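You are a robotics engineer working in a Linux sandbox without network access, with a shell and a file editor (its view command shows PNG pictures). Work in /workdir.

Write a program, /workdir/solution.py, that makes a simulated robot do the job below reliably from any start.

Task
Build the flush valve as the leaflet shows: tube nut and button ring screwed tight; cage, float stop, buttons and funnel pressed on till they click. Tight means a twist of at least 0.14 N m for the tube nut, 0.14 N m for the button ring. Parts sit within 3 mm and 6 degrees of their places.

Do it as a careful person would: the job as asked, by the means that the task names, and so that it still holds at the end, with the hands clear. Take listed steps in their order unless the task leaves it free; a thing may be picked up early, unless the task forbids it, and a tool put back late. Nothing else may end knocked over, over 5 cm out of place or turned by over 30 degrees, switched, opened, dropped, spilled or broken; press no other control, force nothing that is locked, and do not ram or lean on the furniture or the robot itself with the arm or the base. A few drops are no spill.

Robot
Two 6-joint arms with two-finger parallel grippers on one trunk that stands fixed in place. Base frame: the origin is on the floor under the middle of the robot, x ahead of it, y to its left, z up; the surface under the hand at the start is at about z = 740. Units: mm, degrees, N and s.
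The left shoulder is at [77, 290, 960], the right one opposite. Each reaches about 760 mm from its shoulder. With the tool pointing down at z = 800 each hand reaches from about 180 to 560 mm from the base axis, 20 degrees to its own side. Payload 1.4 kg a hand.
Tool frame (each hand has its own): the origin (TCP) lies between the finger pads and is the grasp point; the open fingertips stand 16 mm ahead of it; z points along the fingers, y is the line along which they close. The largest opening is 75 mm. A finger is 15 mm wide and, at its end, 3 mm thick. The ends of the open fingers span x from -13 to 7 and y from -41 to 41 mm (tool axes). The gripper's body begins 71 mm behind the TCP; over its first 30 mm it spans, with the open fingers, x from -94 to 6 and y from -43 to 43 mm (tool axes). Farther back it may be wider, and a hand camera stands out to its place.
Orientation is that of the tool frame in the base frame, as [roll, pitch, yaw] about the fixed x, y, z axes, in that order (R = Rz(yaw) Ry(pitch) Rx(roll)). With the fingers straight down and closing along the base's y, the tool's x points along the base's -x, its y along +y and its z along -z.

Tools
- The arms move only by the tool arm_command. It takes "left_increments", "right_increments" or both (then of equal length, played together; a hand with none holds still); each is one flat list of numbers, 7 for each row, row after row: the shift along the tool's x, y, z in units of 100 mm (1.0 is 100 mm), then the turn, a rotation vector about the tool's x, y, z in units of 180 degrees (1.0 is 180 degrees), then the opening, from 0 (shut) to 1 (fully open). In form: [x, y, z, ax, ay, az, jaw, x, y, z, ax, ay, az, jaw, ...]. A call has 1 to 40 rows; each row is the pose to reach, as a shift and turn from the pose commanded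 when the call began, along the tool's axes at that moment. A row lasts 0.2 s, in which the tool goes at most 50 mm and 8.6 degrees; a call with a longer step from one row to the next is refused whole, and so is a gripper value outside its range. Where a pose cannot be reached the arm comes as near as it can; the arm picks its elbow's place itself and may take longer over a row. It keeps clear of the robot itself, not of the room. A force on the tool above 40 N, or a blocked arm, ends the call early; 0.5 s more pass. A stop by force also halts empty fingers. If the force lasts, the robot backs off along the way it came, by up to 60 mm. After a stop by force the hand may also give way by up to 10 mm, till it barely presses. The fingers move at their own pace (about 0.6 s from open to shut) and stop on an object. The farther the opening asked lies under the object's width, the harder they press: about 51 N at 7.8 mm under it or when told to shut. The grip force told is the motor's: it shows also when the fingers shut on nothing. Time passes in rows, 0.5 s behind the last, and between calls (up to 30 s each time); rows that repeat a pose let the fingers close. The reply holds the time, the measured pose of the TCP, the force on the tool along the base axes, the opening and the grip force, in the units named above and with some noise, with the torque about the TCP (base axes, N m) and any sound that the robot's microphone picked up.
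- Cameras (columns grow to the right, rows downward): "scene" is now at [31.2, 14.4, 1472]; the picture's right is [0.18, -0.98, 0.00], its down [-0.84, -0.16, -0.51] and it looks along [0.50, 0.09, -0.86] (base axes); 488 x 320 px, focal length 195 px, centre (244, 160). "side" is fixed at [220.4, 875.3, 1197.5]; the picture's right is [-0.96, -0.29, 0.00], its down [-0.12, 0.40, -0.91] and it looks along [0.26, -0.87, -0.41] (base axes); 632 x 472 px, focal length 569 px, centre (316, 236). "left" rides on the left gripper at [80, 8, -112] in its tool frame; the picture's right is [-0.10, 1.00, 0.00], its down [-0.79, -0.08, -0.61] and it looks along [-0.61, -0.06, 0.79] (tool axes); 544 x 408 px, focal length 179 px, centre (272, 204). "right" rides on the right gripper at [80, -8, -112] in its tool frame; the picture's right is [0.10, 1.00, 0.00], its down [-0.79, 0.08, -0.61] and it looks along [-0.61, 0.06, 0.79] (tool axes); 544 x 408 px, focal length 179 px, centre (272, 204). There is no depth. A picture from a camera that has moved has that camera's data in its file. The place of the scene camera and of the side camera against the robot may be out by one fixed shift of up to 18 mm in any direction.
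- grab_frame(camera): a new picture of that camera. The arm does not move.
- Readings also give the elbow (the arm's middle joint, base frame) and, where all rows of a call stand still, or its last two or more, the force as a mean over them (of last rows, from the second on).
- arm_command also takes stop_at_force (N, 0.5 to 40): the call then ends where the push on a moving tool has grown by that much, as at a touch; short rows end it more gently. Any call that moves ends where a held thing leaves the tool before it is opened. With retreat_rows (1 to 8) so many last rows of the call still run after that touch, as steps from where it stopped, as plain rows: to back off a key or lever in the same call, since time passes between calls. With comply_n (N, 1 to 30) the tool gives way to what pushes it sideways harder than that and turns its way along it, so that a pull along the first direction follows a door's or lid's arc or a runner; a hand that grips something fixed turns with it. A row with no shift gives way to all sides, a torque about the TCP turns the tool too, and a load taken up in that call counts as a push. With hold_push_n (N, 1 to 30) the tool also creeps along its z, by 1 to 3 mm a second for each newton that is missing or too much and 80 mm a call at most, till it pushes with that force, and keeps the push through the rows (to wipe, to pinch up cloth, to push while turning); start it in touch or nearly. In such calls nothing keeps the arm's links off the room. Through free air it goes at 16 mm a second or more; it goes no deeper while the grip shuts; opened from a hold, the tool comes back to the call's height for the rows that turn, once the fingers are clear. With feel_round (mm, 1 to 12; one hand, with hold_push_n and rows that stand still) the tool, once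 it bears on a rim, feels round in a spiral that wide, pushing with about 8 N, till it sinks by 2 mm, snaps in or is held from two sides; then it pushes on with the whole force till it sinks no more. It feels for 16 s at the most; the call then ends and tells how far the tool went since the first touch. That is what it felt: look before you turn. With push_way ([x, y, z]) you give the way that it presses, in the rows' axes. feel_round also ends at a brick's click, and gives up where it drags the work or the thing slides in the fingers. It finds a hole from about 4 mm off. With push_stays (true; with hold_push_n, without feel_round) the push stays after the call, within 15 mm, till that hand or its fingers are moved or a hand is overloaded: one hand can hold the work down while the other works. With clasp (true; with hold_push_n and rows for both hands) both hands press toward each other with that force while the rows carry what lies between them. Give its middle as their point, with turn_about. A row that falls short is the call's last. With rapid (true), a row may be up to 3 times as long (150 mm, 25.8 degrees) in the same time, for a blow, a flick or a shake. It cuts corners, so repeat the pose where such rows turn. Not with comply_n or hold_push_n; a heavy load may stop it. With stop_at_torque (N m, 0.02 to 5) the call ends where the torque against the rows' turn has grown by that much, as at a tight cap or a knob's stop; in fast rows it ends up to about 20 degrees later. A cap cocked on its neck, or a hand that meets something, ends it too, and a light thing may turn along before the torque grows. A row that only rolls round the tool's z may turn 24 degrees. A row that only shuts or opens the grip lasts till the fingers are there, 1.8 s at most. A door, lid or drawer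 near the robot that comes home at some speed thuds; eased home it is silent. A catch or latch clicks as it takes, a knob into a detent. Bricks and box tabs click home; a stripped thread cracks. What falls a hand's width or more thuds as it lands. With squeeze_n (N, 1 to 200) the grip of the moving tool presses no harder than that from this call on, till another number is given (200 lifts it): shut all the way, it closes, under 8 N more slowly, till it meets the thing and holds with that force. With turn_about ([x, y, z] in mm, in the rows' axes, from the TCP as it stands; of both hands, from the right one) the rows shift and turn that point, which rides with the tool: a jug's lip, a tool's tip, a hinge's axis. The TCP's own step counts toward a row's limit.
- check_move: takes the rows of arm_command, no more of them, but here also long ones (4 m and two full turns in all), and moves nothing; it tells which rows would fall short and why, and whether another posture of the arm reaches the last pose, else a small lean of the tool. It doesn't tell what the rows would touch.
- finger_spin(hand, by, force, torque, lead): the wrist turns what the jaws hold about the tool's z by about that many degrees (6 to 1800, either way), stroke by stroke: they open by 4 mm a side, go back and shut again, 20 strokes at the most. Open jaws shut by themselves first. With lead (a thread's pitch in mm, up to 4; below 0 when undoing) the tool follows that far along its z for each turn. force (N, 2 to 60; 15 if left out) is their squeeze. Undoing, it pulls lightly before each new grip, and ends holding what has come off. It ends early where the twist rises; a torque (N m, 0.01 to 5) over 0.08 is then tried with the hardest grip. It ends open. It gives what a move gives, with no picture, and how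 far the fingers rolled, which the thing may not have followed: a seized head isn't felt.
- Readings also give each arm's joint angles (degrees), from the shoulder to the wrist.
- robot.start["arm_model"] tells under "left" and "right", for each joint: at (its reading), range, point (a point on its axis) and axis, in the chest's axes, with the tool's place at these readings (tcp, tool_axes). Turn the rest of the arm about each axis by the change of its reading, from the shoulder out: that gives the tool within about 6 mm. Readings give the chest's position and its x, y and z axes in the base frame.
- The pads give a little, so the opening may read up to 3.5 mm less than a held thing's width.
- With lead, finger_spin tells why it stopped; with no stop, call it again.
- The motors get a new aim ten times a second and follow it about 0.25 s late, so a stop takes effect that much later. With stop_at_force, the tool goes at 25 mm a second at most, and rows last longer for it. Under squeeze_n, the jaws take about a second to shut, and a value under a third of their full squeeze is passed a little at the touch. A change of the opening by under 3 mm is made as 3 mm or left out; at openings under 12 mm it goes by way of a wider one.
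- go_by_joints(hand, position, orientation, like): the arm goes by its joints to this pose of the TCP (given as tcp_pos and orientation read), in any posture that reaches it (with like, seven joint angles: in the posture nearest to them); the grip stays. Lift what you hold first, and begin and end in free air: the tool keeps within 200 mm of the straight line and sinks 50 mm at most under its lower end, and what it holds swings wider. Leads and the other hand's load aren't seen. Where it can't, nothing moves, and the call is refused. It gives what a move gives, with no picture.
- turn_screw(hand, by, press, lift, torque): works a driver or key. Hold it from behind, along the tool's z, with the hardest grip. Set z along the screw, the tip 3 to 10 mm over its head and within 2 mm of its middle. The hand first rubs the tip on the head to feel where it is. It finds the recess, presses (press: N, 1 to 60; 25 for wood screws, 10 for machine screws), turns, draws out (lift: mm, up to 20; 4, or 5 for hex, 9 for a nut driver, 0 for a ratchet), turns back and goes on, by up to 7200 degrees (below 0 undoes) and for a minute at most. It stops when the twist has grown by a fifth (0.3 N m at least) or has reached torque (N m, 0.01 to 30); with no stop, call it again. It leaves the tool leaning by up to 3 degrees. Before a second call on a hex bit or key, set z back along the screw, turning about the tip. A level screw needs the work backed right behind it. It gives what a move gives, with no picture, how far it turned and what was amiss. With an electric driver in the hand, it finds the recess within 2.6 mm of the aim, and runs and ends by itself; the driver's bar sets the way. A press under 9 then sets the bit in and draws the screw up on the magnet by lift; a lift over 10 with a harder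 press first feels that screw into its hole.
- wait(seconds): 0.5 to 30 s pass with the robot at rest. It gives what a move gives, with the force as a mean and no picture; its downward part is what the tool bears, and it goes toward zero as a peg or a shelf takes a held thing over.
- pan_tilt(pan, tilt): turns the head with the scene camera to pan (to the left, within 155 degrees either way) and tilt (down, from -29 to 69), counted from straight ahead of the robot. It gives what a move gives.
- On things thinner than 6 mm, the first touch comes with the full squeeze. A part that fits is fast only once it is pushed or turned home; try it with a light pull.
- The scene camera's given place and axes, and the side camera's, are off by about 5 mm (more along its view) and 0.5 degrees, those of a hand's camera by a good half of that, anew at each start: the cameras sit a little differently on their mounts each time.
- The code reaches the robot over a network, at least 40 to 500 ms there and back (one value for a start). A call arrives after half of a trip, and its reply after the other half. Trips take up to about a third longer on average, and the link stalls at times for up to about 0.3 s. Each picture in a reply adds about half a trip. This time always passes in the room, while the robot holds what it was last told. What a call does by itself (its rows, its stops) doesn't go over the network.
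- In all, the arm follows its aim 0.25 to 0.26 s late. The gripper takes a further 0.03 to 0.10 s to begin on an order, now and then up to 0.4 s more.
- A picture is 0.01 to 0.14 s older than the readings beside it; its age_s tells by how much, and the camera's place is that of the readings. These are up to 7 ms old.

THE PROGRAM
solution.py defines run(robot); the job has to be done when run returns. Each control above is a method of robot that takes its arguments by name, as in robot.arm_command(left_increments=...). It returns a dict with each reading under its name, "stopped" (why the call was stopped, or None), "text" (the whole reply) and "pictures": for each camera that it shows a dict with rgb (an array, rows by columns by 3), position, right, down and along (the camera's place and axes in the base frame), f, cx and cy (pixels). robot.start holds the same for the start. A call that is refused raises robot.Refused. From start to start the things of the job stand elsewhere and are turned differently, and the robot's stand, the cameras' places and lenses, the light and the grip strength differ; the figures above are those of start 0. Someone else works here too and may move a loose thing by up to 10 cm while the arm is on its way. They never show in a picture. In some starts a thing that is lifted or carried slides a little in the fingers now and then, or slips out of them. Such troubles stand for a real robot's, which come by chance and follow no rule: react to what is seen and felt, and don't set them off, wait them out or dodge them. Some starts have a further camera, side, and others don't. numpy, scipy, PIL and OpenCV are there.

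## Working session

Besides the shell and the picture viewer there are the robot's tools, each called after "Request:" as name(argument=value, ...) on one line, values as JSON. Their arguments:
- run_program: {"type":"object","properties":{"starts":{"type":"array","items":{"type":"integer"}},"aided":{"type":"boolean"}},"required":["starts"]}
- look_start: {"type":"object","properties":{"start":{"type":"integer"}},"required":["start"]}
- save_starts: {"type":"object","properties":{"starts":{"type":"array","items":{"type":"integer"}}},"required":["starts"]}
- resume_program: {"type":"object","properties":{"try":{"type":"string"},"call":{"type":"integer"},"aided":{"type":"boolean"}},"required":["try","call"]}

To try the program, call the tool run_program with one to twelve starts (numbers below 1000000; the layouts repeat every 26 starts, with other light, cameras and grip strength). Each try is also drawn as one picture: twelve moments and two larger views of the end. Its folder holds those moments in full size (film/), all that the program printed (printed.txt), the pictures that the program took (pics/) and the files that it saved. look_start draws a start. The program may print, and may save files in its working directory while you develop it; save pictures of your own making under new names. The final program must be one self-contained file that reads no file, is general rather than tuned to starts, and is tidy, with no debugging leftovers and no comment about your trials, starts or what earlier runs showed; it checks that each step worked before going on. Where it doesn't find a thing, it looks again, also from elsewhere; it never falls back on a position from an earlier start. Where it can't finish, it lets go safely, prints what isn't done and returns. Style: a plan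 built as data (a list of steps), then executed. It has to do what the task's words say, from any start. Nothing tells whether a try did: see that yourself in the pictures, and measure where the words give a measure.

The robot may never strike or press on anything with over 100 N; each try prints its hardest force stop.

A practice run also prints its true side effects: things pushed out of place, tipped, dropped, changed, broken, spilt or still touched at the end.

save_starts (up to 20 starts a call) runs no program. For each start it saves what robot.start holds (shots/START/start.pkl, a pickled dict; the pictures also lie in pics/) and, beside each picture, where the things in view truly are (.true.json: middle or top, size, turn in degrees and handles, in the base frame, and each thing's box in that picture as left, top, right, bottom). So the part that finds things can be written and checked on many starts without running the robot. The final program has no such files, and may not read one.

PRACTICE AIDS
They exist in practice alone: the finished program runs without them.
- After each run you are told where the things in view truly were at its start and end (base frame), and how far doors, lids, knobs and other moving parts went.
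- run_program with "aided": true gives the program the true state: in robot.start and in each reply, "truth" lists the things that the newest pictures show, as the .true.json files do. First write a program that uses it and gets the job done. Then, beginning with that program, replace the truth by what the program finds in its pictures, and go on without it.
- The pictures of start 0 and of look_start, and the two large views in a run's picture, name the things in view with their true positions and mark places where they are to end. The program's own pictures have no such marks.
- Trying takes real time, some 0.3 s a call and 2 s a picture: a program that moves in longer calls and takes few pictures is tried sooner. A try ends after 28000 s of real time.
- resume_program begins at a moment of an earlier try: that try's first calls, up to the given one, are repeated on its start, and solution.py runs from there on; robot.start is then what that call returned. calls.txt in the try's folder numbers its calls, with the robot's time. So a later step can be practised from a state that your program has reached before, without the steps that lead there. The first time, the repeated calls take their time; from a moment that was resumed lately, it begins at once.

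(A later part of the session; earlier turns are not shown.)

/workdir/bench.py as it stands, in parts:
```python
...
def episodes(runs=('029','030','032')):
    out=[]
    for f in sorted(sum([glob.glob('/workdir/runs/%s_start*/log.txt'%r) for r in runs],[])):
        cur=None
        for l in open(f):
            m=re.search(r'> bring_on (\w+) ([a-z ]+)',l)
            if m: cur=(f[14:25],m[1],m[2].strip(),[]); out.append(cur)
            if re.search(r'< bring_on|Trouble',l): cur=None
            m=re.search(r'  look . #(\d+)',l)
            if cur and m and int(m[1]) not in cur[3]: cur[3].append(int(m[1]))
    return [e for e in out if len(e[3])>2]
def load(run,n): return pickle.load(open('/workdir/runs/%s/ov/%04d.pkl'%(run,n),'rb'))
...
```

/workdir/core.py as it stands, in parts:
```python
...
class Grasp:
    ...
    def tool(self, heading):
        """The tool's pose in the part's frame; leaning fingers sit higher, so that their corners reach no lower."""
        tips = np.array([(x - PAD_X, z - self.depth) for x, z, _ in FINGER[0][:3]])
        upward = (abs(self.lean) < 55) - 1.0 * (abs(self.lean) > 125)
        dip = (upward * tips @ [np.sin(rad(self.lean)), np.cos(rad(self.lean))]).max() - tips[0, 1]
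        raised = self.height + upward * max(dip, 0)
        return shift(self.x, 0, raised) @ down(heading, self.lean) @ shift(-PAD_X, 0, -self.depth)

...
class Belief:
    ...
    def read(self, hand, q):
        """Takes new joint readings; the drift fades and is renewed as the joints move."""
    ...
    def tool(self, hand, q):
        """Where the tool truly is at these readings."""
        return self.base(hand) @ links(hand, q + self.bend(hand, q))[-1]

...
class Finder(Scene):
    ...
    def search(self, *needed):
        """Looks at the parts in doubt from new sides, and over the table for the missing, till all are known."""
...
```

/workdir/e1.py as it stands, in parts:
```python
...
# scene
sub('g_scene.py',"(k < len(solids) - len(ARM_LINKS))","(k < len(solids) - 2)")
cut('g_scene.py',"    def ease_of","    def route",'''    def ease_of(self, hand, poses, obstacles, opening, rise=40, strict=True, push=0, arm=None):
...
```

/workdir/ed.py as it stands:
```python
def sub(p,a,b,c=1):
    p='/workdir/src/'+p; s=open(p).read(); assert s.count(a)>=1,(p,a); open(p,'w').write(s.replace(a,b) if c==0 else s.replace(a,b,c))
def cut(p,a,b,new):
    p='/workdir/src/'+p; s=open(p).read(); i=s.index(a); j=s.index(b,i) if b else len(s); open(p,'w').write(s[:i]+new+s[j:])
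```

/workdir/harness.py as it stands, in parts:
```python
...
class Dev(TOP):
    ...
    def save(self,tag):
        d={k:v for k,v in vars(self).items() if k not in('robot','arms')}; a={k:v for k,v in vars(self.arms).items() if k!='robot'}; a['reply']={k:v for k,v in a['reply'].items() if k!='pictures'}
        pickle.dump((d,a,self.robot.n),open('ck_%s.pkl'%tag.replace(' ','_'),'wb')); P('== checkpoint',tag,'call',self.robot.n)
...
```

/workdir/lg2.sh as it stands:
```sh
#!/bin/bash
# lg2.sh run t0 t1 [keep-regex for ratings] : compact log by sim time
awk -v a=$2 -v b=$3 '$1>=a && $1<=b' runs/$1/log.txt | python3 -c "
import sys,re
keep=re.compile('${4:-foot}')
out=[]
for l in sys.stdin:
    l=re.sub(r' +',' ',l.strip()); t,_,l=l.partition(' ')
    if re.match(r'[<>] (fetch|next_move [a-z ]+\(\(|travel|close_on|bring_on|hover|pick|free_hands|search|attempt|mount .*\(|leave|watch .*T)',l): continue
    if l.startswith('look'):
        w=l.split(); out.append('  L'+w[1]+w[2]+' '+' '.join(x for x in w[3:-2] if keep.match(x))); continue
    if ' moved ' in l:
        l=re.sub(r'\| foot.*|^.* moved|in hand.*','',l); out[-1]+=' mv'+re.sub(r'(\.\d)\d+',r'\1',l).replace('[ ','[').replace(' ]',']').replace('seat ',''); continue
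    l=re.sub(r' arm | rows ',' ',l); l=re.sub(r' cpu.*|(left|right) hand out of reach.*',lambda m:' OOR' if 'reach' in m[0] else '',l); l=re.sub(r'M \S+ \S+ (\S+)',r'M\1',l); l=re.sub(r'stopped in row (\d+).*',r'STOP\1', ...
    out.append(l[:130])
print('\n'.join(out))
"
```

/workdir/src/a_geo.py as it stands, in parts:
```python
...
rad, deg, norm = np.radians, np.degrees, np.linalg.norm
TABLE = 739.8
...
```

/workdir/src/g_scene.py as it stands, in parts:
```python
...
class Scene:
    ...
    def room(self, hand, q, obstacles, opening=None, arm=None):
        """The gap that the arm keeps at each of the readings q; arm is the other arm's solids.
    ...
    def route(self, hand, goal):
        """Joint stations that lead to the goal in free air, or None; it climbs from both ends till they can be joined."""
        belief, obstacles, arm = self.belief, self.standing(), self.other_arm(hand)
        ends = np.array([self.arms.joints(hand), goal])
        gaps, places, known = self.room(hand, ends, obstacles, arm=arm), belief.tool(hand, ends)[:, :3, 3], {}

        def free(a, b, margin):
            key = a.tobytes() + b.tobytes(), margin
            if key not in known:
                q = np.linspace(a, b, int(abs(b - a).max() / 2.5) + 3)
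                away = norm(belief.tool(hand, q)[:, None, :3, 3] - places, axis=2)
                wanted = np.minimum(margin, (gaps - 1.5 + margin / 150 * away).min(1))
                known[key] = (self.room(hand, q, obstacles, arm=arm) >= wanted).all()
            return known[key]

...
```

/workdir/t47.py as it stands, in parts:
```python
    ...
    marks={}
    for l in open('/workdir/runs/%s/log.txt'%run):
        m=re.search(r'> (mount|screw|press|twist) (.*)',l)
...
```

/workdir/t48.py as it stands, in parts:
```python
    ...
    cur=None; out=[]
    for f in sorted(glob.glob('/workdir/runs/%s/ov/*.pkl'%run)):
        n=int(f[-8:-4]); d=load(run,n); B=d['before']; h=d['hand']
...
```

```bash
cd /workdir && cat > t51.py <<'E'
"""true moves of loose parts before they were first gripped"""
from bench import *
for run in sorted(sum([[os.path.basename(r) for r in glob.glob('/workdir/runs/%s_start*'%a)] for a in sys.argv[1:]],[])):
    first={}; call=0
    for l in open('/workdir/runs/%s/log.txt'%run):
        m=re.search(r'#(\d+) ',l)
        if m: call=int(m[1])
        m=re.search(r'> close_on \w+ ([a-z ]+) G',l)
        if m: first.setdefault(m[1],call)
    seen={}; out=[]
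    for f in sorted(glob.glob('/workdir/runs/%s/ov/*.pkl'%run)):
        n=int(f[-8:-4]); d=pickle.load(open(f,'rb'))
        for k,t in d['truth'].items():
            if k in SHAPES and n<=first.get(k,1e9)+2:
                if k in seen and norm(np.subtract(t['centre'],seen[k]))>5: out.append('%s #%d (grip #%s) by %s'%(k,n,first.get(k),np.subtract(t['centre'],seen[k]).round()))
                seen[k]=t['centre']
    print(run,out)
E
python3 t51.py 029 032 033 | cut -c1-300
```

```text
029_start52 []
029_start53 []
029_start54 ['foot #42 (grip #91) by [70. 56.  0.]']
029_start55 []
029_start57 ['funnel #110 (grip #1035) by [-58. -50.   0.]']
029_start58 ['ring float #491 (grip #508) by [-79. -19.   0.]']
029_start61 ['seal #393 (grip #406) by [42. 31.  0.]']
032_start56 []
032_start70 ['ring float #36 (grip #37) by [43. 28.  0.]']
032_start72 ['float stop #742 (grip #751) by [61. 46.  0.]']
032_start73 []
032_start75 []
032_start89 []
032_start90 []
033_start59 []
033_start60 []
033_start66 []
033_start71 []
033_start74 []
033_start76 []
033_start77 []
```

```bash
cd /workdir && python3 t44.py 033 | cut -c1-160; head -30 t45.py | cut -c1-200; python3 t45.py 033 2>&1 | tail -20 | cut -c1-200
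```

```text
cage
   33/59 r-5    z 2.1 xy0.3 F0  0 ok   F22 dz -7.6 dxy 4.2   |   33/60 l10    z 1.8 xy0.4 F0  3 ok   F23 dz -2.7 dxy 1.6
   33/66 l10    z 1.4 xy0.3 F0  0 ok   F21 dz -6.3 dxy 1.3   |   33/71 l5     z 2.3 xy0.6 F0  2 ok   F16 dz -3.2 dxy 1.2
   33/74 l10    z 1.7 xy0.7 F0  2 ok   F19 dz -2.3 dxy 0.3   |   33/76 r10    z 1.9 xy0.4 F0  2 ok   F17 dz -3.1 dxy 1.2
   33/77 l5     z 1.5 xy0.5 F0  1 ok   F22 dz -4.0 dxy 1.5   |   
float stop
   33/59 l5     z 4.5 xy0.4 F0  1 ok   F20 dz -7.3 dxy 1.2   |   33/60 l10    z 2.8 xy0.6 F0  0 ok   F28 dz-12.0 dxy 6.0
   33/66 l5     z-1.2 xy1.1 F0  0 ok   F17 dz -5.0 dxy 1.0   |   33/71 l5     z 2.7 xy0.1 F0  0 ok   F26 dz-10.3 dxy 4.0
   33/74 l5     z 2.9 xy0.6 F0  0 ok   F27 dz-12.1 dxy 4.6   |   33/76 l10    z 4.2 xy0.5 F0  1 ok   F25 dz-11.0 dxy 4.8
   33/77 l5     z 0.6 xy0.4 F0  0 ok   F29 dz -7.9 dxy 3.9   |   
small button
   33/59 r-40   z 2.6 xy0.4 F0  1 ok   F22 dz -9.9 dxy 2.6   |   33/60 r-40   z 3.5 xy0.3 F0  0 ok   F22 dz -8.6 dxy 1.6
   33/66 l-40   z 5.8 xy0.5 F0  0 ok   F24 dz-11.6 dxy 4.1   |   33/71 r-40   z 1.2 xy0.4 F0  2 ok   F23 dz -7.2 dxy 2.8
   33/74 l-40   z 1.6 xy0.5 F0  1 ok   F20 dz -4.8 dxy 2.0   |   33/76 l-40   z 1.7 xy0.6 F0  1 ok   F22 dz -8.1 dxy 2.5
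   33/77 r-40   z 1.8 xy3.2 F0  1 ok   F21 dz-10.5 dxy 2.1   |   
large button
   33/59 l10    z 1.3 xy0.3 F0  2 ok   F17 dz -3.3 dxy 1.4   |   33/60 l15    z 2.3 xy0.6 F0  3 ok   F25 dz -4.1 dxy 2.6
   33/66 l30    z 1.2 xy0.4 F0  3 ok   F23 dz -7.1 dxy 3.5   |   33/71 r-10   z 2.6 xy0.6 F0  1 ok   F22 dz -6.7 dxy 4.1
   33/74 l10    z 1.0 xy0.1 F0  2 ok   F23 dz -3.1 dxy 1.3   |   33/76 l5     z 1.0 xy0.7 F0  1 ok   F25 dz -8.3 dxy 3.0
   33/77 r10    z 1.7 xy6.6 F0  3 ok   F17 dz -5.1 dxy 1.3   |   
funnel
   33/59 l-5    z 2.4 xy1.1 F0 -0 ok   F21 dz -4.6 dxy 2.1   |   33/60 r15    z 4.4 xy0.9 F0 -0 ok   F24 dz-10.5 dxy 2.6
   33/66 l10    z-0.3 xy1.3 F0  1 ok   F16 dz -3.7 dxy 3.3   |   33/71 r15    z 4.9 xy2.6 F0 -1 ok   F27 dz -7.7 dxy 2.3
   33/74 l10    z 2.9 xy1.9 F0  1 ok   F17 dz -1.6 dxy 1.6   |   33/76 r5     z 1.7 xy2.5 F0  1 ok   F22 dz -2.5 dxy 1.3
   33/77 r15    z 1.3 xy0.5 F0  0 ok   F22 dz -9.3 dxy 2.4   |   
"""jumps of a held part's belief in looks during bring_on"""
import re,glob,sys,numpy as np
for f in sorted(sum([glob.glob('runs/%s_start*/log.txt'%r) for r in sys.argv[1:]],[])):
    L=open(f).read().split('\n'); on=None; out=[]; prev=None
    for i,l in enumerate(L):
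        m=re.search(r'> bring_on (\w+) ([a-z ]+)',l)
        if m: on=m[1][0],m[2]; prev=None
        if re.search(r'< bring_on|Trouble',l): on=None
        m=re.search(r'in hand \[([^\]]*)\]',l)
        if on and m:
            p=np.array([float(x) for x in m[1].split()]); k=L[i-1].split(); key=on[1][:2]+on[1][-2:]+':'
            sh=[x[5:] for x in k if x.startswith(key)]
            if prev is not None and np.linalg.norm(p-prev)>1.5: out.append('%s %s%s %s d%.1f'%(on[1],k[3],'own' if k[2]==on[0] else 'W',sh and sh[0],np.linalg.norm(p-prev)))
            prev=p
    print(f[6:8]+'/'+f[14:16],'; '.join(out))
33/59 
33/60 cover #936own 76 d3.1
33/66 
33/71 tube #173own 74 d2.0; small button #1122own 69 d2.9; small button #1135W 89 d2.1; large button #1194own 93 d2.0; large button #1194W 50 d2.4; large button #1201own 90 d2.0; large button #1201W 4
33/74 
33/76 nut #194own 69 d3.1; nut #199own 82 d3.4
33/77 tube #147own 78 d1.9; nut #229W 46 d3.2; nut #229own [] d3.2; nut #229own [] d10.6; nut #229W 42 d11.4; nut #229own [] d21.2; nut #234own [] d20.9; nut #244W 46 d1.5; nut #244own [] d10.9; nut #
```

```bash
cd /workdir && grep -n "checkpoint" runs/033_start77/log.txt | awk '{print $1,$2,$5,$6}' | tr '\n' ';'; echo; T0=$(grep "> bring_on . *.* large button" runs/033_start77/log.txt | awk '{print $1}' | head -1); echo $T0; ./lg2.sh 033_start77 1560 1720 'foot|smon|laon|coer|blem|grem' | tail -75
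```

```text
119: 47.2 survey call;237: 177.6 foot call;317: 229.6 tube call;726: 641.0 nut call;827: 722.5 seal call;914: 791.2 piston call;989: 845.2 ring float;1160: 981.5 cage call;1253:1058.6 == float call;1325:1127.1 == stop call;1420:1191.3 == call 885;1663:1500.2 == ring call;1834:1630.8 == button call;1935:1702.2 == button call;2022:1767.0 == call 1251;
1654.6
> mount large button
> check_ends large button
> hollowness large button True
#1153 r 2 332.7 50.2 946.0 F -2 -1 -2 M-0.04 jaw 22.8 0.0
#1154 r 14 527.6 -338.1 787.4 F -4 1 0 M0.00 jaw 22.8 0.1
  Lr#1155 laon:76 mv [-0.1 -0. -0.] 
< hollowness 0.00886609
< next_move (right,G(h13 l10),-60.00,None,True)
> seize right large button G(h13 l10) -60.00
#1157 r 1 {sq: 200} 528.0 -338.6 787.6 F -3 1 0 M-0.03 jaw 32.8 0.0
#1158 r 11 582.0 -280.9 787.3 F 5 1 -0 M-0.03 jaw 32.8 0.0
  Lr#1159 laon:83 mv [0. 0. 0.] 
#1160 r 3 590.0 -286.7 792.9 F 3 1 -2 M0.04 jaw 32.8 0.1
#1161 r 4 588.5 -285.3 775.7 F -3 0 1 M-0.04 jaw 32.8 0.1
  Lr#1162 laon:80 mv [0. 0. 0.] 
#1163 r 2 587.5 -286.2 775.5 F 5 0 1 M0.00 jaw 32.8 0.0
  Lr#1166 laon:81 mv [-0. -0. 0.] 
#1167 r 2 586.2 -285.4 772.6 F 0 -1 -1 M-0.01 jaw 32.8 0.0
  Lr#1168 laon:74 mv [-0. -0. 0.] 
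#1169 r 1 {sq: 35} 585.7 -285.7 772.4 F 1 0 0 M0.02 jaw 19.8 35.8
#1170 r 4 586.3 -285.6 802.4 F -10 -0 0 M-0.02 jaw 19.8 35.8
  Lr#1172 laon:66 mv [0.2 -0.3 0.2] 
> park left
#1173 l 18 204.8 455.4 1004.8 F 0 -2 -1 M0.00 jaw 63.8 0.0
#1174 r 19 314.6 39.7 943.5 F 0 1 -1 M-0.04 jaw 19.8 35.2
#1175 r 3 317.8 43.5 928.1 F 0 -1 1 M0.02 jaw 19.8 35.3
#1176 l 38 171.4 43.1 988.2 F 0 -0 -0 M-0.03 jaw 63.8 0.0
< watch (left)
  Lr#1177 foot:49 coer:68 laon:66 blem:65 mv [0. 0.4 -0.] off [1.5 -0.8 23.7] tilt [0.2 0.1] 
  Ll#1179 coer:71 laon:80 smon:90 blem:90 mv [0.1 0.1 -0.2] off [1.6 -0.9 23.5] tilt [0.3 0.1] 
#1180 r 4 316.8 42.3 916.1 F 1 1 -1 M0.00 jaw 19.8 36.1
  Lr#1183 foot:47 coer:70 laon:43 mv [-0.5 0. -0.4] off [0.5 0.1 11.4] tilt [0.3 -0.2] 
  Ll#1183 coer:72 laon:81 smon:95 blem:96 mv [-0. 0.1 -0.2] off [0.6 0.1 11.1] tilt [0.3 -0.2] 
  Lr#1183 foot:47 coer:67 laon:47 mv [-2.8 -4.4 -8.4] off [-4.1 1.7 3.3] tilt [-2.9 0.9] 
  Ll#1183 coer:62 laon:0 smon:97 mv [-0. 0. -0.] off [-4.1 1.7 3.3] tilt [-2.9 0.9] 
#1184 r 7 316.2 41.9 912.2 F 1 1 2 M0.00 jaw 19.8 35.7
  Lr#1187 foot:51 coer:74 laon:56 smon:54 mv [0. -0. 0.1] off [0.3 0.5 7.2] tilt [-0.2 0.2] 
  Ll#1187 coer:64 laon:57 smon:75 blem:99 mv [0.1 0.3 -0.1] off [0.3 0.4 7.2] tilt [-0.1 0.2] 
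  Lr#1187 foot:51 coer:74 laon:56 smon:54 mv [-0.4 -0.9 1.5] off [-0.5 0.8 8.6] tilt [-0.6 0.4] 
  Ll#1187 coer:63 laon:65 smon:75 blem:99 mv [0.5 1.3 -1.4] off [0.4 0.4 7.2] tilt [-0.2 0.2] 
#1188 r 8 316.6 41.0 905.5 F 1 2 4 M0.03 jaw 19.8 35.3
  Lr#1191 foot:51 coer:78 laon:66 smon:0 mv [-0. 0.2 0.3] off [-0.1 0.3 0.9] tilt [-0.3 0.1] 
  Ll#1191 coer:56 laon:56 smon:76 mv [-0.1 0. 0.1] off [-0.1 0.3 1.0] tilt [-0.3 0.1] 
  Lr#1191 foot:51 coer:78 laon:47 smon:0 mv [3.1 6.3 1.1] off [6.3 -1.9 1.7] tilt [-8.4 3.] 
  Ll#1191 coer:48 laon:9 smon:74 mv [0. 0. 0.] off [6.3 -1.9 1.7] tilt [-8.4 3.] 
> press right large button (left)
#1192 r 1 {sq: 200} 316.7 40.8 905.6 F 2 3 3 M-0.04 jaw 19.8 60.4
#1193 r 4 315.9 40.8 903.3 F 1 2 13 M0.02 jaw 19.8 59.4
#1194 r 4 315.6 40.2 900.5 F -2 -0 17 M0.00 jaw 19.8 60.1 heard: snap
#1195 r 5 314.9 41.6 905.1 F 0 2 2 M-0.05 jaw 19.8 59.9
#1196 r 3 314.2 41.3 905.3 F 0 0 -1 M0.03 jaw 19.8 60.1
#1197 r 1 {sq: 200} 313.7 41.1 906.1 F -2 -2 -1 M0.03 jaw 28.8 0.0
#1198 r 4 313.7 40.1 931.4 F 1 1 0 M-0.01 jaw 28.8 0.0
> look_on_base large button (right,left) (0)
  Lr#1202 foot:51 coer:61 laon:87 smon:0 mv [-1.1 -0. 0.1] off [-0.0 0.1 0.1] tilt [-0.4 0.6] 
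  Ll#1202 coer:63 laon:87 smon:82 mv [0. -0.5 -0.2] off [-0.0 0.2 -0.1] tilt [-0.2 0.6] 
< look_on_base True
< mount None
== checkpoint large button call 1202
> mount funnel
< next_move (right,G(h25 l15),75.00,None,True)
> seize right funnel G(h25 l15) 75.00
#1203 r 1 {sq: 200} 313.6 40.3 931.4 F -1 -1 -1 M0.00 jaw 53.8 0.1
#1204 r 12 351.5 -201.3 801.9 F 2 2 -2 M0.00 jaw 53.8 0.2
  Lr#1206  mv [-0. -0. -0.] 
#1207 r 4 347.7 -202.2 788.9 F -0 1 1 M0.00 jaw 53.8 0.1
#1208 r 3 350.0 -202.6 776.1 F 1 -0 1 M0.04 jaw 53.8 0.1
  Lr#1210  mv [-0. -0. -0.] 
#1211 r 2 348.2 -202.3 776.8 F 0 -0 -4 M-0.04 jaw 53.8 0.0
  Lr#1212  mv [-0. -0. 0.] 
#1213 r 1 {sq: 35} 347.9 -201.4 777.4 F 1 0 -1 M0.03 jaw 40.7 36.1
#1214 r 4 348.1 -201.5 807.9 F 0 -0 -2 M0.03 jaw 40.7 35.8
  Lr#1215  mv [0.2 0.8 0.5] 
  Lr#1215  mv [0.1 0.2 1.6] 
> park left
```

```bash
cd /workdir && ls runs | tr '\n' ' ' | cut -c1-1500; ls v pics | head -40; ls runs/001*/ runs/001*/pics | head -40
```

```text
002_start1 004_start1 005_start1 006_start1 007_start1 008_start0 008_start10 008_start3 008_start8 009_start12 009_start13 009_start14 009_start17 009_start19 009_start23 009_start24 009_start28 009_start5 009_start6 010_start5 011_start22 011_start5 012_start11 012_start20 012_start24 013_start11 013_start24 013_start25 013_start7 014_start11 014_start24 014_start25 014_start7 015_start24 016_start24 017_start24 018_start24 019_start11 019_start24 019_start25 019_start7 020_start25 020_start3 020_start7 021_start0 021_start17 021_start19 021_start23 021_start5 021_start9 022_start11 022_start24 022_start25 022_start7 023_start14 023_start19 023_start22 023_start25 023_start7 023_start8 024_start0 024_start1 024_start2 025_start14 025_start19 025_start22 025_start24 025_start25 025_start7 026_start14 026_start19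 026_start22 026_start24 026_start25 026_start7 027_start19 027_start24 027_start25 027_start7 028_start3 028_start4 029_start52 029_start53 029_start54 029_start55 029_start57 029_start58 029_start61 030_start62 030_start63 030_start64 030_start65 030_start67 030_start68 030_start69 031_start67 032_start56 032_start70 032_start72 032_start73 032_start75 032_start89 032_start90 033_start59 033_start60 033_start66 033_start71 033_start74 033_start76 033_start77 
pics:

v:
a.png
b.png
c.png
d.png
fit.txtls: cannot access 'runs/001*/': No such file or directory
ls: cannot access 'runs/001*/pics': No such file or directory
```

```bash
cd /workdir && ls runs/002_start1 runs/002_start1/pics | head -50; ls runs/004_start1/pics runs/005_start1/pics | head -40
```

```text
runs/002_start1:
pics

runs/002_start1/pics:
000_left.json
000_left.png
000_right.json
000_right.png
000_scene.json
000_scene.png
000_side.json
000_side.png
runs/004_start1/pics:
000_left.json
000_left.png
000_right.json
000_right.png
000_scene.json
000_scene.png
000_side.json
000_side.png
003_left.json
003_left.png

runs/005_start1/pics:
000_left.json
000_left.png
000_right.json
000_right.png
000_scene.json
000_scene.png
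000_side.json
000_side.png
003_left.json
003_left.png
006_left.json
006_left.png
008_left.json
008_left.png
010_left.json
010_left.png
013_left.json
013_left.png
015_left.json
015_left.png
017_left.json
017_left.png
019_left.json
019_left.png
022_left.json
022_left.png
028_right.json
```

```bash
cd /workdir && python3 - <<'E'
from PIL import Image
import glob
f=sorted(glob.glob('runs/005_start1/pics/0[0-2]*_left.png'))[1:]
ims=[Image.open(x).rotate(180) for x in f]
W=Image.new('RGB',(544*3,408*3))
for i,m in enumerate(ims[:9]): W.paste(m,(544*(i%3),408*(i//3)))
W.save('v/a.png'); print(f)
E
```

```text
['runs/005_start1/pics/003_left.png', 'runs/005_start1/pics/006_left.png', 'runs/005_start1/pics/008_left.png', 'runs/005_start1/pics/010_left.png', 'runs/005_start1/pics/013_left.png', 'runs/005_start1/pics/015_left.png', 'runs/005_start1/pics/017_left.png', 'runs/005_start1/pics/019_left.png', 'runs/005_start1/pics/022_left.png']
```

View /workdir/v/a.png

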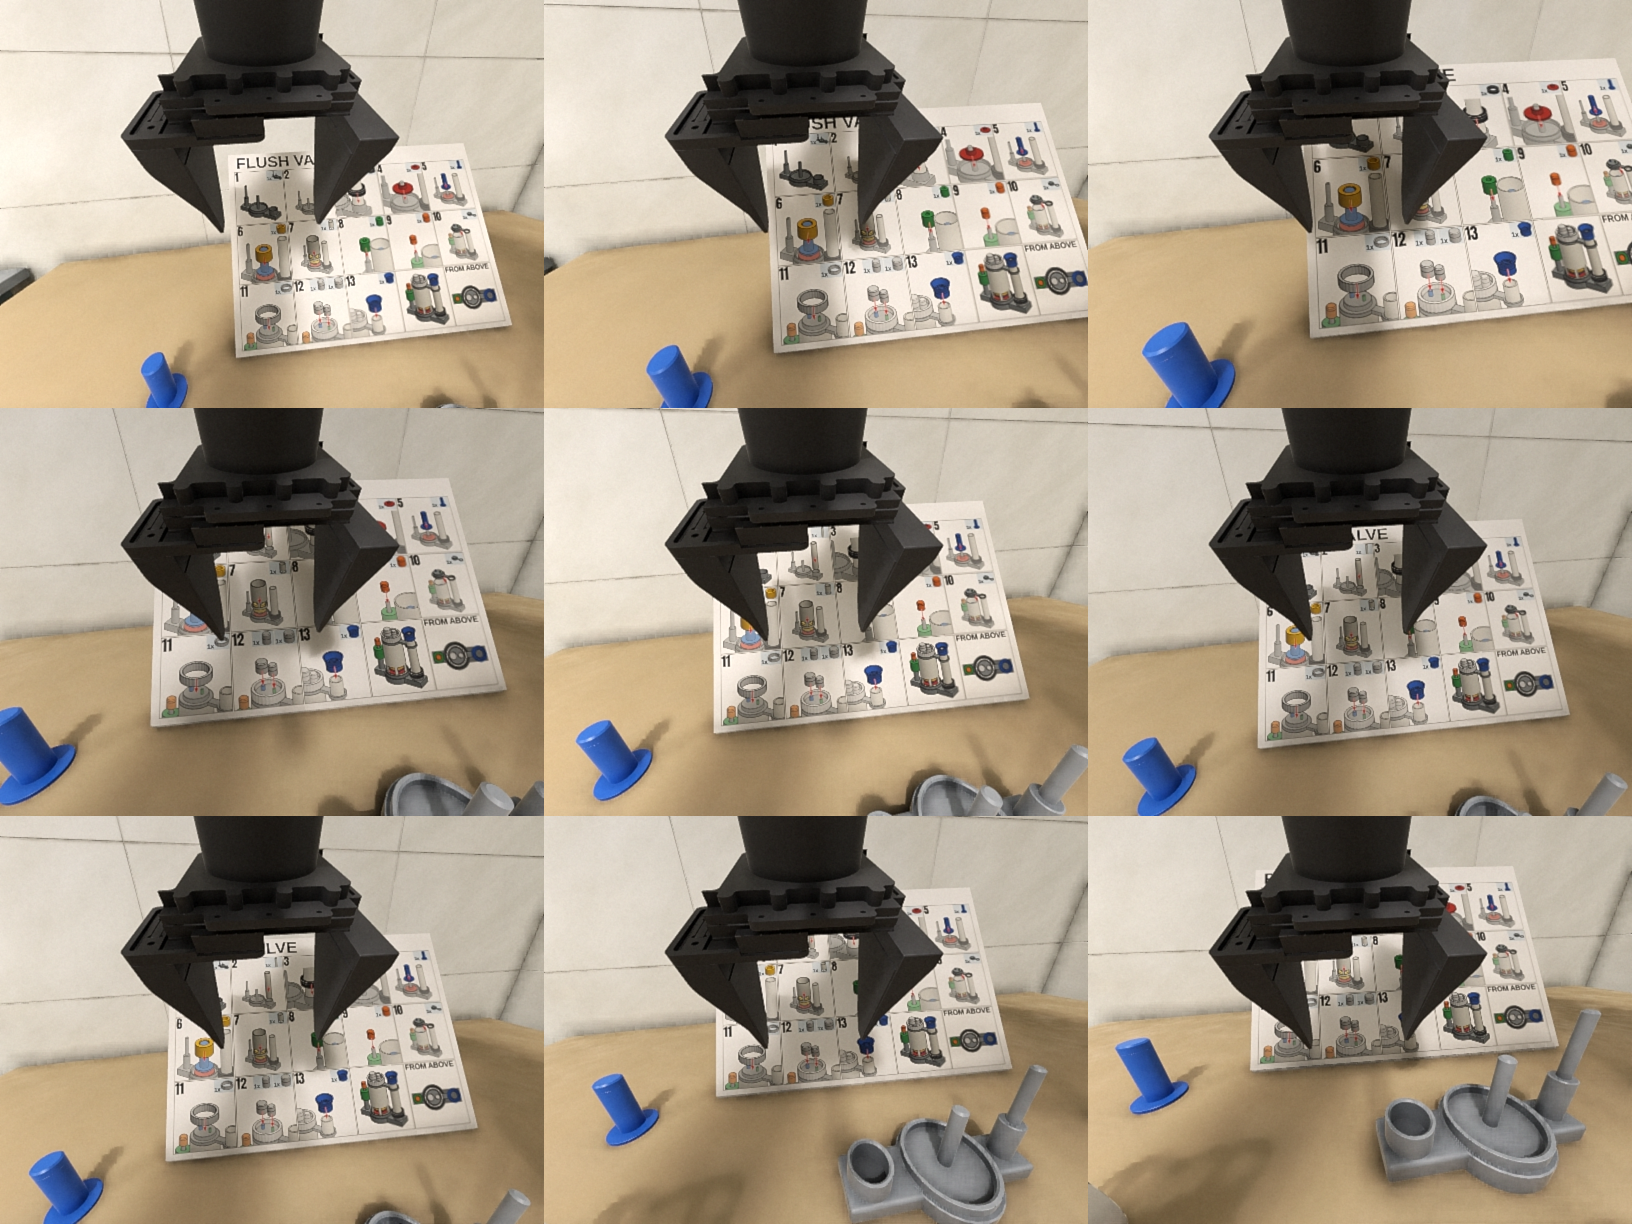

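```bash
cd /workdir && python3 - <<'E'
from ed import *
sub('g_scene.py','''                away = norm(belief.tool(hand, q)[:, None, :3, 3] - places, axis=2)
                wanted = np.minimum(margin, (gaps - 1.5 + margin / 150 * away).min(1))
                known[key] = (self.room(hand, q, obstacles, arm=arm) >= wanted).all()
''','''                track = belief.tool(hand, q)[:, :3, 3]
                wanted = np.minimum(margin, (gaps - 1.5 + margin / 150 * norm(track[:, None] - places, axis=2)).min(1))
                known[key] = track[:, 2].max() < ceiling and (self.room(hand, q, obstacles, arm=arm) >= wanted).all()
''')
sub('g_scene.py','''        gaps, places, known = self.room(hand, ends, obstacles, arm=arm), belief.tool(hand, ends)[:, :3, 3], {}
''','''        gaps, places = self.room(hand, ends, obstacles, arm=arm), belief.tool(hand, ends)[:, :3, 3]
        ceiling, known = max(places[:, 2].max() + 150, TABLE + 480), {}
''')
E
python3 -c "import dv"; cat build.py; cat src/a_geo.py
```

```text
import glob
def source(): return ''.join(open(f).read() for f in sorted(glob.glob('/workdir/src/*.py')))
if __name__=='__main__': open('/workdir/core.py','w').write(source())
"""Builds the flush valve with two soft arms.

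The hand cameras follow the edges of the parts.  One Kalman filter holds the poses of all parts and
the errors of both arms, so every picture also calibrates the arm that took it.  Grips, viewpoints and
paths are chosen by a search against a collision model.  PLAN lists the steps; run() executes them.
Units: mm, degrees (radians inside the filter), N.  Poses are 4 x 4 matrices.
"""
from contextlib import suppress
from copy import copy
from dataclasses import dataclass
from functools import cached_property, lru_cache
from itertools import islice

import cv2
import numpy as np
from scipy.spatial import ConvexHull
from scipy.spatial.transform import Rotation

cv2.setNumThreads(1)
rad, deg, norm = np.radians, np.degrees, np.linalg.norm
TABLE = 739.8
SIDE = {'left': 1, 'right': -1}
OTHER = {'left': 'right', 'right': 'left'}


# ---------------------------------------------------------------- poses

def shift(x=0.0, y=0.0, z=0.0):
    x, y, z = np.broadcast_arrays(x, y, z)
    T = np.tile(np.eye(4), x.shape + (1, 1))
    T[..., 0, 3], T[..., 1, 3], T[..., 2, 3] = x, y, z
    return T


def turn(axis, angle):
    angle = rad(np.asarray(angle, float))
    i, j = {'x': (1, 2), 'y': (2, 0), 'z': (0, 1)}[axis]
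    T = np.tile(np.eye(4), angle.shape + (1, 1))
    T[..., i, i] = T[..., j, j] = np.cos(angle)
    T[..., j, i], T[..., i, j] = np.sin(angle), -np.sin(angle)
    return T


def pose(R, p):
    T = np.eye(4)
    T[:3, :3], T[:3, 3] = R, p
    return T


def inv(T):
    out = np.array(T)
    out[..., :3, :3] = np.swapaxes(T[..., :3, :3], -1, -2)
    out[..., :3, 3:] = -out[..., :3, :3] @ T[..., :3, 3:]
    return out


def carry(T, points):
    """The points, given in the frame T, in the outer frame."""
    points = np.asarray(points, float)
    origin = T[..., :3, 3] if points.ndim == 1 or T.ndim == 2 else T[..., None, :3, 3]
    return points @ np.swapaxes(T[..., :3, :3], -1, -2) + origin


def exp(x):
    return pose(Rotation.from_rotvec(x[3:]).as_matrix(), x[:3])


def log(T):
    return np.r_[T[:3, 3], Rotation.from_matrix(T[:3, :3]).as_rotvec()]


def adjoint(T):
    A = np.zeros((6, 6))
    A[:3, :3] = A[3:, 3:] = T[:3, :3]
    A[:3, 3:] = np.cross(T[:3, 3], T[:3, :3].T).T
    return A


def unit(v):
    return v / np.maximum(norm(v, axis=-1, keepdims=True), 1e-12)


def wrap(angle):
    return (angle + 180) % 360 - 180


def bearing(v):
    return deg(np.arctan2(v[..., 1], v[..., 0]))


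def tilt(T):
    return deg(np.arccos(np.clip(T[..., 2, 2], -1, 1)))


def down(heading, lean):
    """Fingers down, the camera behind them as seen along the heading; a positive lean points them ahead."""
    return turn('z', heading) @ turn('y', 180 - np.asarray(lean, float))


def lifted(T, mm):
    """The tool moved upward, square to the line along which its fingers close."""
    up = unit([0, 0, 1] - T[..., 2:3, 1] * T[..., :3, 1])
    return shift(*np.moveaxis(mm * up, -1, 0)) @ T


def between(A, B, fractions):
    x = log(inv(A) @ B)
    return np.array([A @ exp(x * f) for f in fractions])


# ---------------------------------------------------------------- arms

JOINT_MIN = np.array([-148, -88, 22, -88, 2, -118.0])
JOINT_MAX = np.array([173, 118, 175, 88, 178, 118.0])
UPPER_ARM, FOREARM, FOREARM_BEND = 264.0, np.hypot(245, 60), deg(np.arctan2(60, 245))
WRIST_TO_TOOL = np.array([44, 0, 166.3])


def shoulder(hand):
    return np.array([60, 300.0 * SIDE[hand], 960])


def links(hand, q):
    """The frames after each of the six joints; the last is the tool's."""
    s, q = SIDE[hand], np.moveaxis(np.asarray(q, float), -1, 0)
    a = shift(*shoulder(hand)) @ turn('z', -s * q[0])
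    b = a @ shift(20) @ turn('y', q[1])
    c = b @ shift(z=UPPER_ARM) @ turn('y', q[2] - 90)
    d = c @ shift(245, 0, 60) @ turn('y', q[3] - 90)
    e = d @ shift(z=-74) @ turn('x', s * (q[4] - 90))
    return a, b, c, d, e, e @ down(s * q[5], 0) @ shift(*WRIST_TO_TOOL)


def joint_screws(hand, q):
    """Where the joints lie and the axes about which they turn."""
    s, frames = SIDE[hand], links(hand, q)
    a, b, c, d, e, _ = frames
    axes = [-s * a[..., :3, 2], b[..., :3, 1], c[..., :3, 1], d[..., :3, 1], s * e[..., :3, 0], s * e[..., :3, 2]]
    return np.stack([f[..., :3, 3] for f in (a, b, c, d, e, e)], -2), np.stack(axes, -2), frames[-1]


def joints_for(hand, T):
    """The joint angles that put the tool at T; the elbow is straight where T is out of reach."""
    s = SIDE[hand]
    wrist = T[..., :3, 3] - T[..., :3, :3] @ WRIST_TO_TOOL - shoulder(hand)
    swing = bearing(wrist)
    M = turn('z', -swing) @ T @ turn('y', 180)
    pitch = np.arctan2(M[..., 0, 2], M[..., 2, 2])
    r = np.hypot(wrist[..., 0], wrist[..., 1]) - 20 + 74 * np.sin(pitch)
    z = wrist[..., 2] + 74 * np.cos(pitch)
    d = np.hypot(r, z)
    rise = np.arccos(np.clip((UPPER_ARM ** 2 + d * d - FOREARM ** 2) / (2 * UPPER_ARM * d), -1, 1))
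    fold = np.arccos(np.clip((UPPER_ARM ** 2 + FOREARM ** 2 - d * d) / (2 * UPPER_ARM * FOREARM), -1, 1))
    q2, q3 = deg(np.arctan2(r, z) - rise), 180 - deg(fold) + FOREARM_BEND
    return np.stack([-s * swing, q2, q3, wrap(deg(pitch) + 180 - q2 - q3),
                     90 - s * deg(np.arcsin(np.clip(M[..., 1, 2], -1, 1))),
                     s * deg(np.arctan2(M[..., 1, 0], M[..., 1, 1]))], -1)


def joint_margin(q):
    return np.minimum(q - JOINT_MIN, JOINT_MAX - q).min(-1)
```

```bash
cd /workdir && python3 - <<'E'
import ast,re,collections
s=open('core.py').read(); t=ast.parse(s)
names=collections.Counter(re.findall(r'[A-Za-z_][A-Za-z_0-9]*',s))
defs=[n.name for n in ast.walk(t) if isinstance(n,(ast.FunctionDef,ast.ClassDef))]
defs+=[x.id for n in t.body if isinstance(n,ast.Assign) for tt in n.targets for x in ast.walk(tt) if isinstance(x,ast.Name)]
defs+=[a.asname or a.name for n in t.body if isinstance(n,(ast.Import,ast.ImportFrom)) for a in n.names]
print('unused',[d for d in defs if names[d]<2])
attrs=collections.Counter(n.attr for n in ast.walk(t) if isinstance(n,ast.Attribute) and isinstance(n.ctx,ast.Load))
print('attrs never read',{n.attr for n in ast.walk(t) if isinstance(n,ast.Attribute) and isinstance(n.ctx,ast.Store) and not attrs[n.attr]})
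for f in ast.walk(t):
    if isinstance(f,ast.FunctionDef):
        st={n.id for n in ast.walk(f) if isinstance(n,ast.Name) and isinstance(n.ctx,ast.Store)}|{a.arg for a in f.args.args}
        ld={n.id for n in ast.walk(f) if isinstance(n,ast.Name) and isinstance(n.ctx,ast.Load)}
        if st-ld-{'_','self'}: print(f.name,st-ld-{'_','self'})
L=s.split('\n'); print(len(L),'lines; >120:',sum(len(l)>120 for l in L),'max',max(map(len,L)))
E
```

```text
unused ['__contains__', '__getitem__']
attrs never read set()
edges {'eye'}
hides {'eye'}
2577 lines; >120: 35 max 133
```

```bash
cd /workdir && awk 'length>120 {print FILENAME":"FNR": "$0}' src/*.py | sed 's/^src\///'
```

```text
b_solid.py:111:     """Blocks and lathes that move as one, for seeing and for keeping clear; give is the share by which it may squash."""
b_solid.py:196:     LINE = np.array([(-43.95, 1.98, -30), (-15.04, 0.07, 2.39), (-0.78, 0.08, 16), (7.42, 1.77, 16), (6.56, 7.8, -12.79),
c_parts.py:26:     'piston': Solid(Lathe([(5.4, 0), (22, 0), (22, 3.9), (11, 3.9), (11, 66.5), (9.5, 68), (0, 68), (0, 60), (5.4, 60)])),
c_parts.py:31:     'cover': Solid(Lathe([(0, 0), (24.3, 0), (25.2, 1), (25.2, 7.8), (28.9, 7.8), (28.9, 13.7), (21.9, 13.7), (21.9, 21.8),
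c_parts.py:42: MARKS = {name: (Solid(stem), name.split()[0]) for name, stem in STEMS.items()}     # the cover's stems stand out by colour
d_picture.py:77:         wood = (abs(h - 40) < 25) & (s > 0.14) & (s < 0.65) & (v > 0.22) & (v < 0.97) & (abs(x - 450) < 180) & (abs(y) < 600)
d_picture.py:113:         """The edges of a solid at T that it doesn't hide itself and that are clear of the screens (solids with poses)."""
d_picture.py:153:         kernel = np.dstack([splat(edges.pixels, weight * (nx * nx - ny * ny)), splat(edges.pixels, weight * 2 * nx * ny),
d_picture.py:154:                             splat(edges.pixels - 1.3 * edges.normals, rim) - splat(edges.pixels + 2 * edges.normals, rim)])
d_picture.py:188:         trust = ramp(tinted, -0.1, 0.25) if colour in VIVID else min(1, 0.6 + tinted) * (1.2 if colour == 'chrome' else 1)
e_belief.py:9: # An arm's errors: joint offsets, their drift with posture, the joints' give under the hand's weight, the shoulder's pose.
e_belief.py:131:         H[:, self.slot[name]] = np.transpose([misfit(nudged(local, 1e-4 * e)) - misfit(local) for e in np.eye(6)]) / 1e-4
e_belief.py:259:     return np.average([share for _, share in ratings], weights=[edges.weight.sum() for edges, _ in ratings]) if ratings else 0
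g_scene.py:67:         """How comfortably the hand works at each pose, up to rise mm above it, and pushing down; -inf where it can't."""
g_scene.py:98:         """Joint stations that lead to the goal in free air, or None; it climbs from both ends till they can be joined."""
g_scene.py:117:                 steps = np.r_[[belief.reach(hand, shift(z=rise) @ T)], chain[-1] + self.random.normal(0, jitter, (40, 6))]
g_scene.py:187:         """The poses from which the hand's camera sees the point, best first; merit rates the directions to the camera."""
g_scene.py:247:             return {name: (SHAPES[name], belief[name]) for name in self.parts()}, [(solid, belief[hand]) for solid in own]
h_find.py:11: LOOKOUTS = (290, 470, 30, 5), (450, 420, 0, 25), (300, 280, -10, 0), (470, 250, -25, 25), (440, 60, -10, 25), (300, 60, -30, 0)
h_find.py:51:     guesses = [table @ shift(x, y) @ turn('z', yaw) for x in (0, 150) for y in range(-450, 451, 150) for yaw in (-8, -3, 3, 8)]
h_find.py:83:         guesses = [S for S in middle @ turn('z', yaws) @ inv(middle) @ T if 0.12 < area / cv2.contourArea(silhouette(S)) < 3]
h_find.py:146:         self.album, self.leads = [], []             # the pictures of the search that is under way, and what they suggest
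h_find.py:209:         self.covered += picture.inside(pixels, 15) * picture.sample(np.float32(free), pixels) * (250 / norm(X, axis=1)) ** 2
h_find.py:221:             if lead.weight > 0.1 and not any(overlap(name, T, other, S) for other, S in placed.items() if other != name):
h_find.py:267:         """Goes through the pictures twice: the bright parts first serve to calibrate the cameras, then all are sought."""
h_find.py:342:         hand = self.approach(carry(belief[name], [0, 0, height * top]), lambda way: 3 * (way @ outward).clip(None, 0.85),
h_find.py:349:                     M, np.c_[r * np.cos(a), r * np.sin(a), 0 * a + height * top]))) for r in (0.45 * bore, (bore + radius) / 2))
i_skills.py:20:         self.whim = 0.0         # chance in the choice of grasps, so that attempts differ; from 1 on, cramped ones will do
i_skills.py:185:             shares = {picture: picture.agreement(rating[0], COLOUR[name]) for picture, rating in ratings.items() if rating}
i_skills.py:260:                 nodes = ends + [(T, m, max(worth + pairing(name, m[h], n[h])[0] - 3 for _, n, worth in nodes for h in SIDE))
j_build.py:36:     """Whether the twists of successive small steps show a tight thread: a hard stop, or a long run well over the mark."""
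j_build.py:74:         unfit = [[-np.inf if not g.mounts else -(g.lean / 20) ** 4 * (fit.finish == 'click')] for g in grasps(fit.part)[0]]
j_build.py:261:                         options.append((worth, hand, every[k], HEADINGS[first] - np.arange(0, 15 * (first - i - 1) + 1, SCREW_STEP)))
j_build.py:322:             belief.local[fit.part] = shift(z=-min(PITCH * np.ptp(passed) / 360, self.height(fit))) @ belief.local[fit.part]
j_build.py:392:         """Tries a step several times and tells if it worked; each try begins with empty hands and a look for what is lost."""
```

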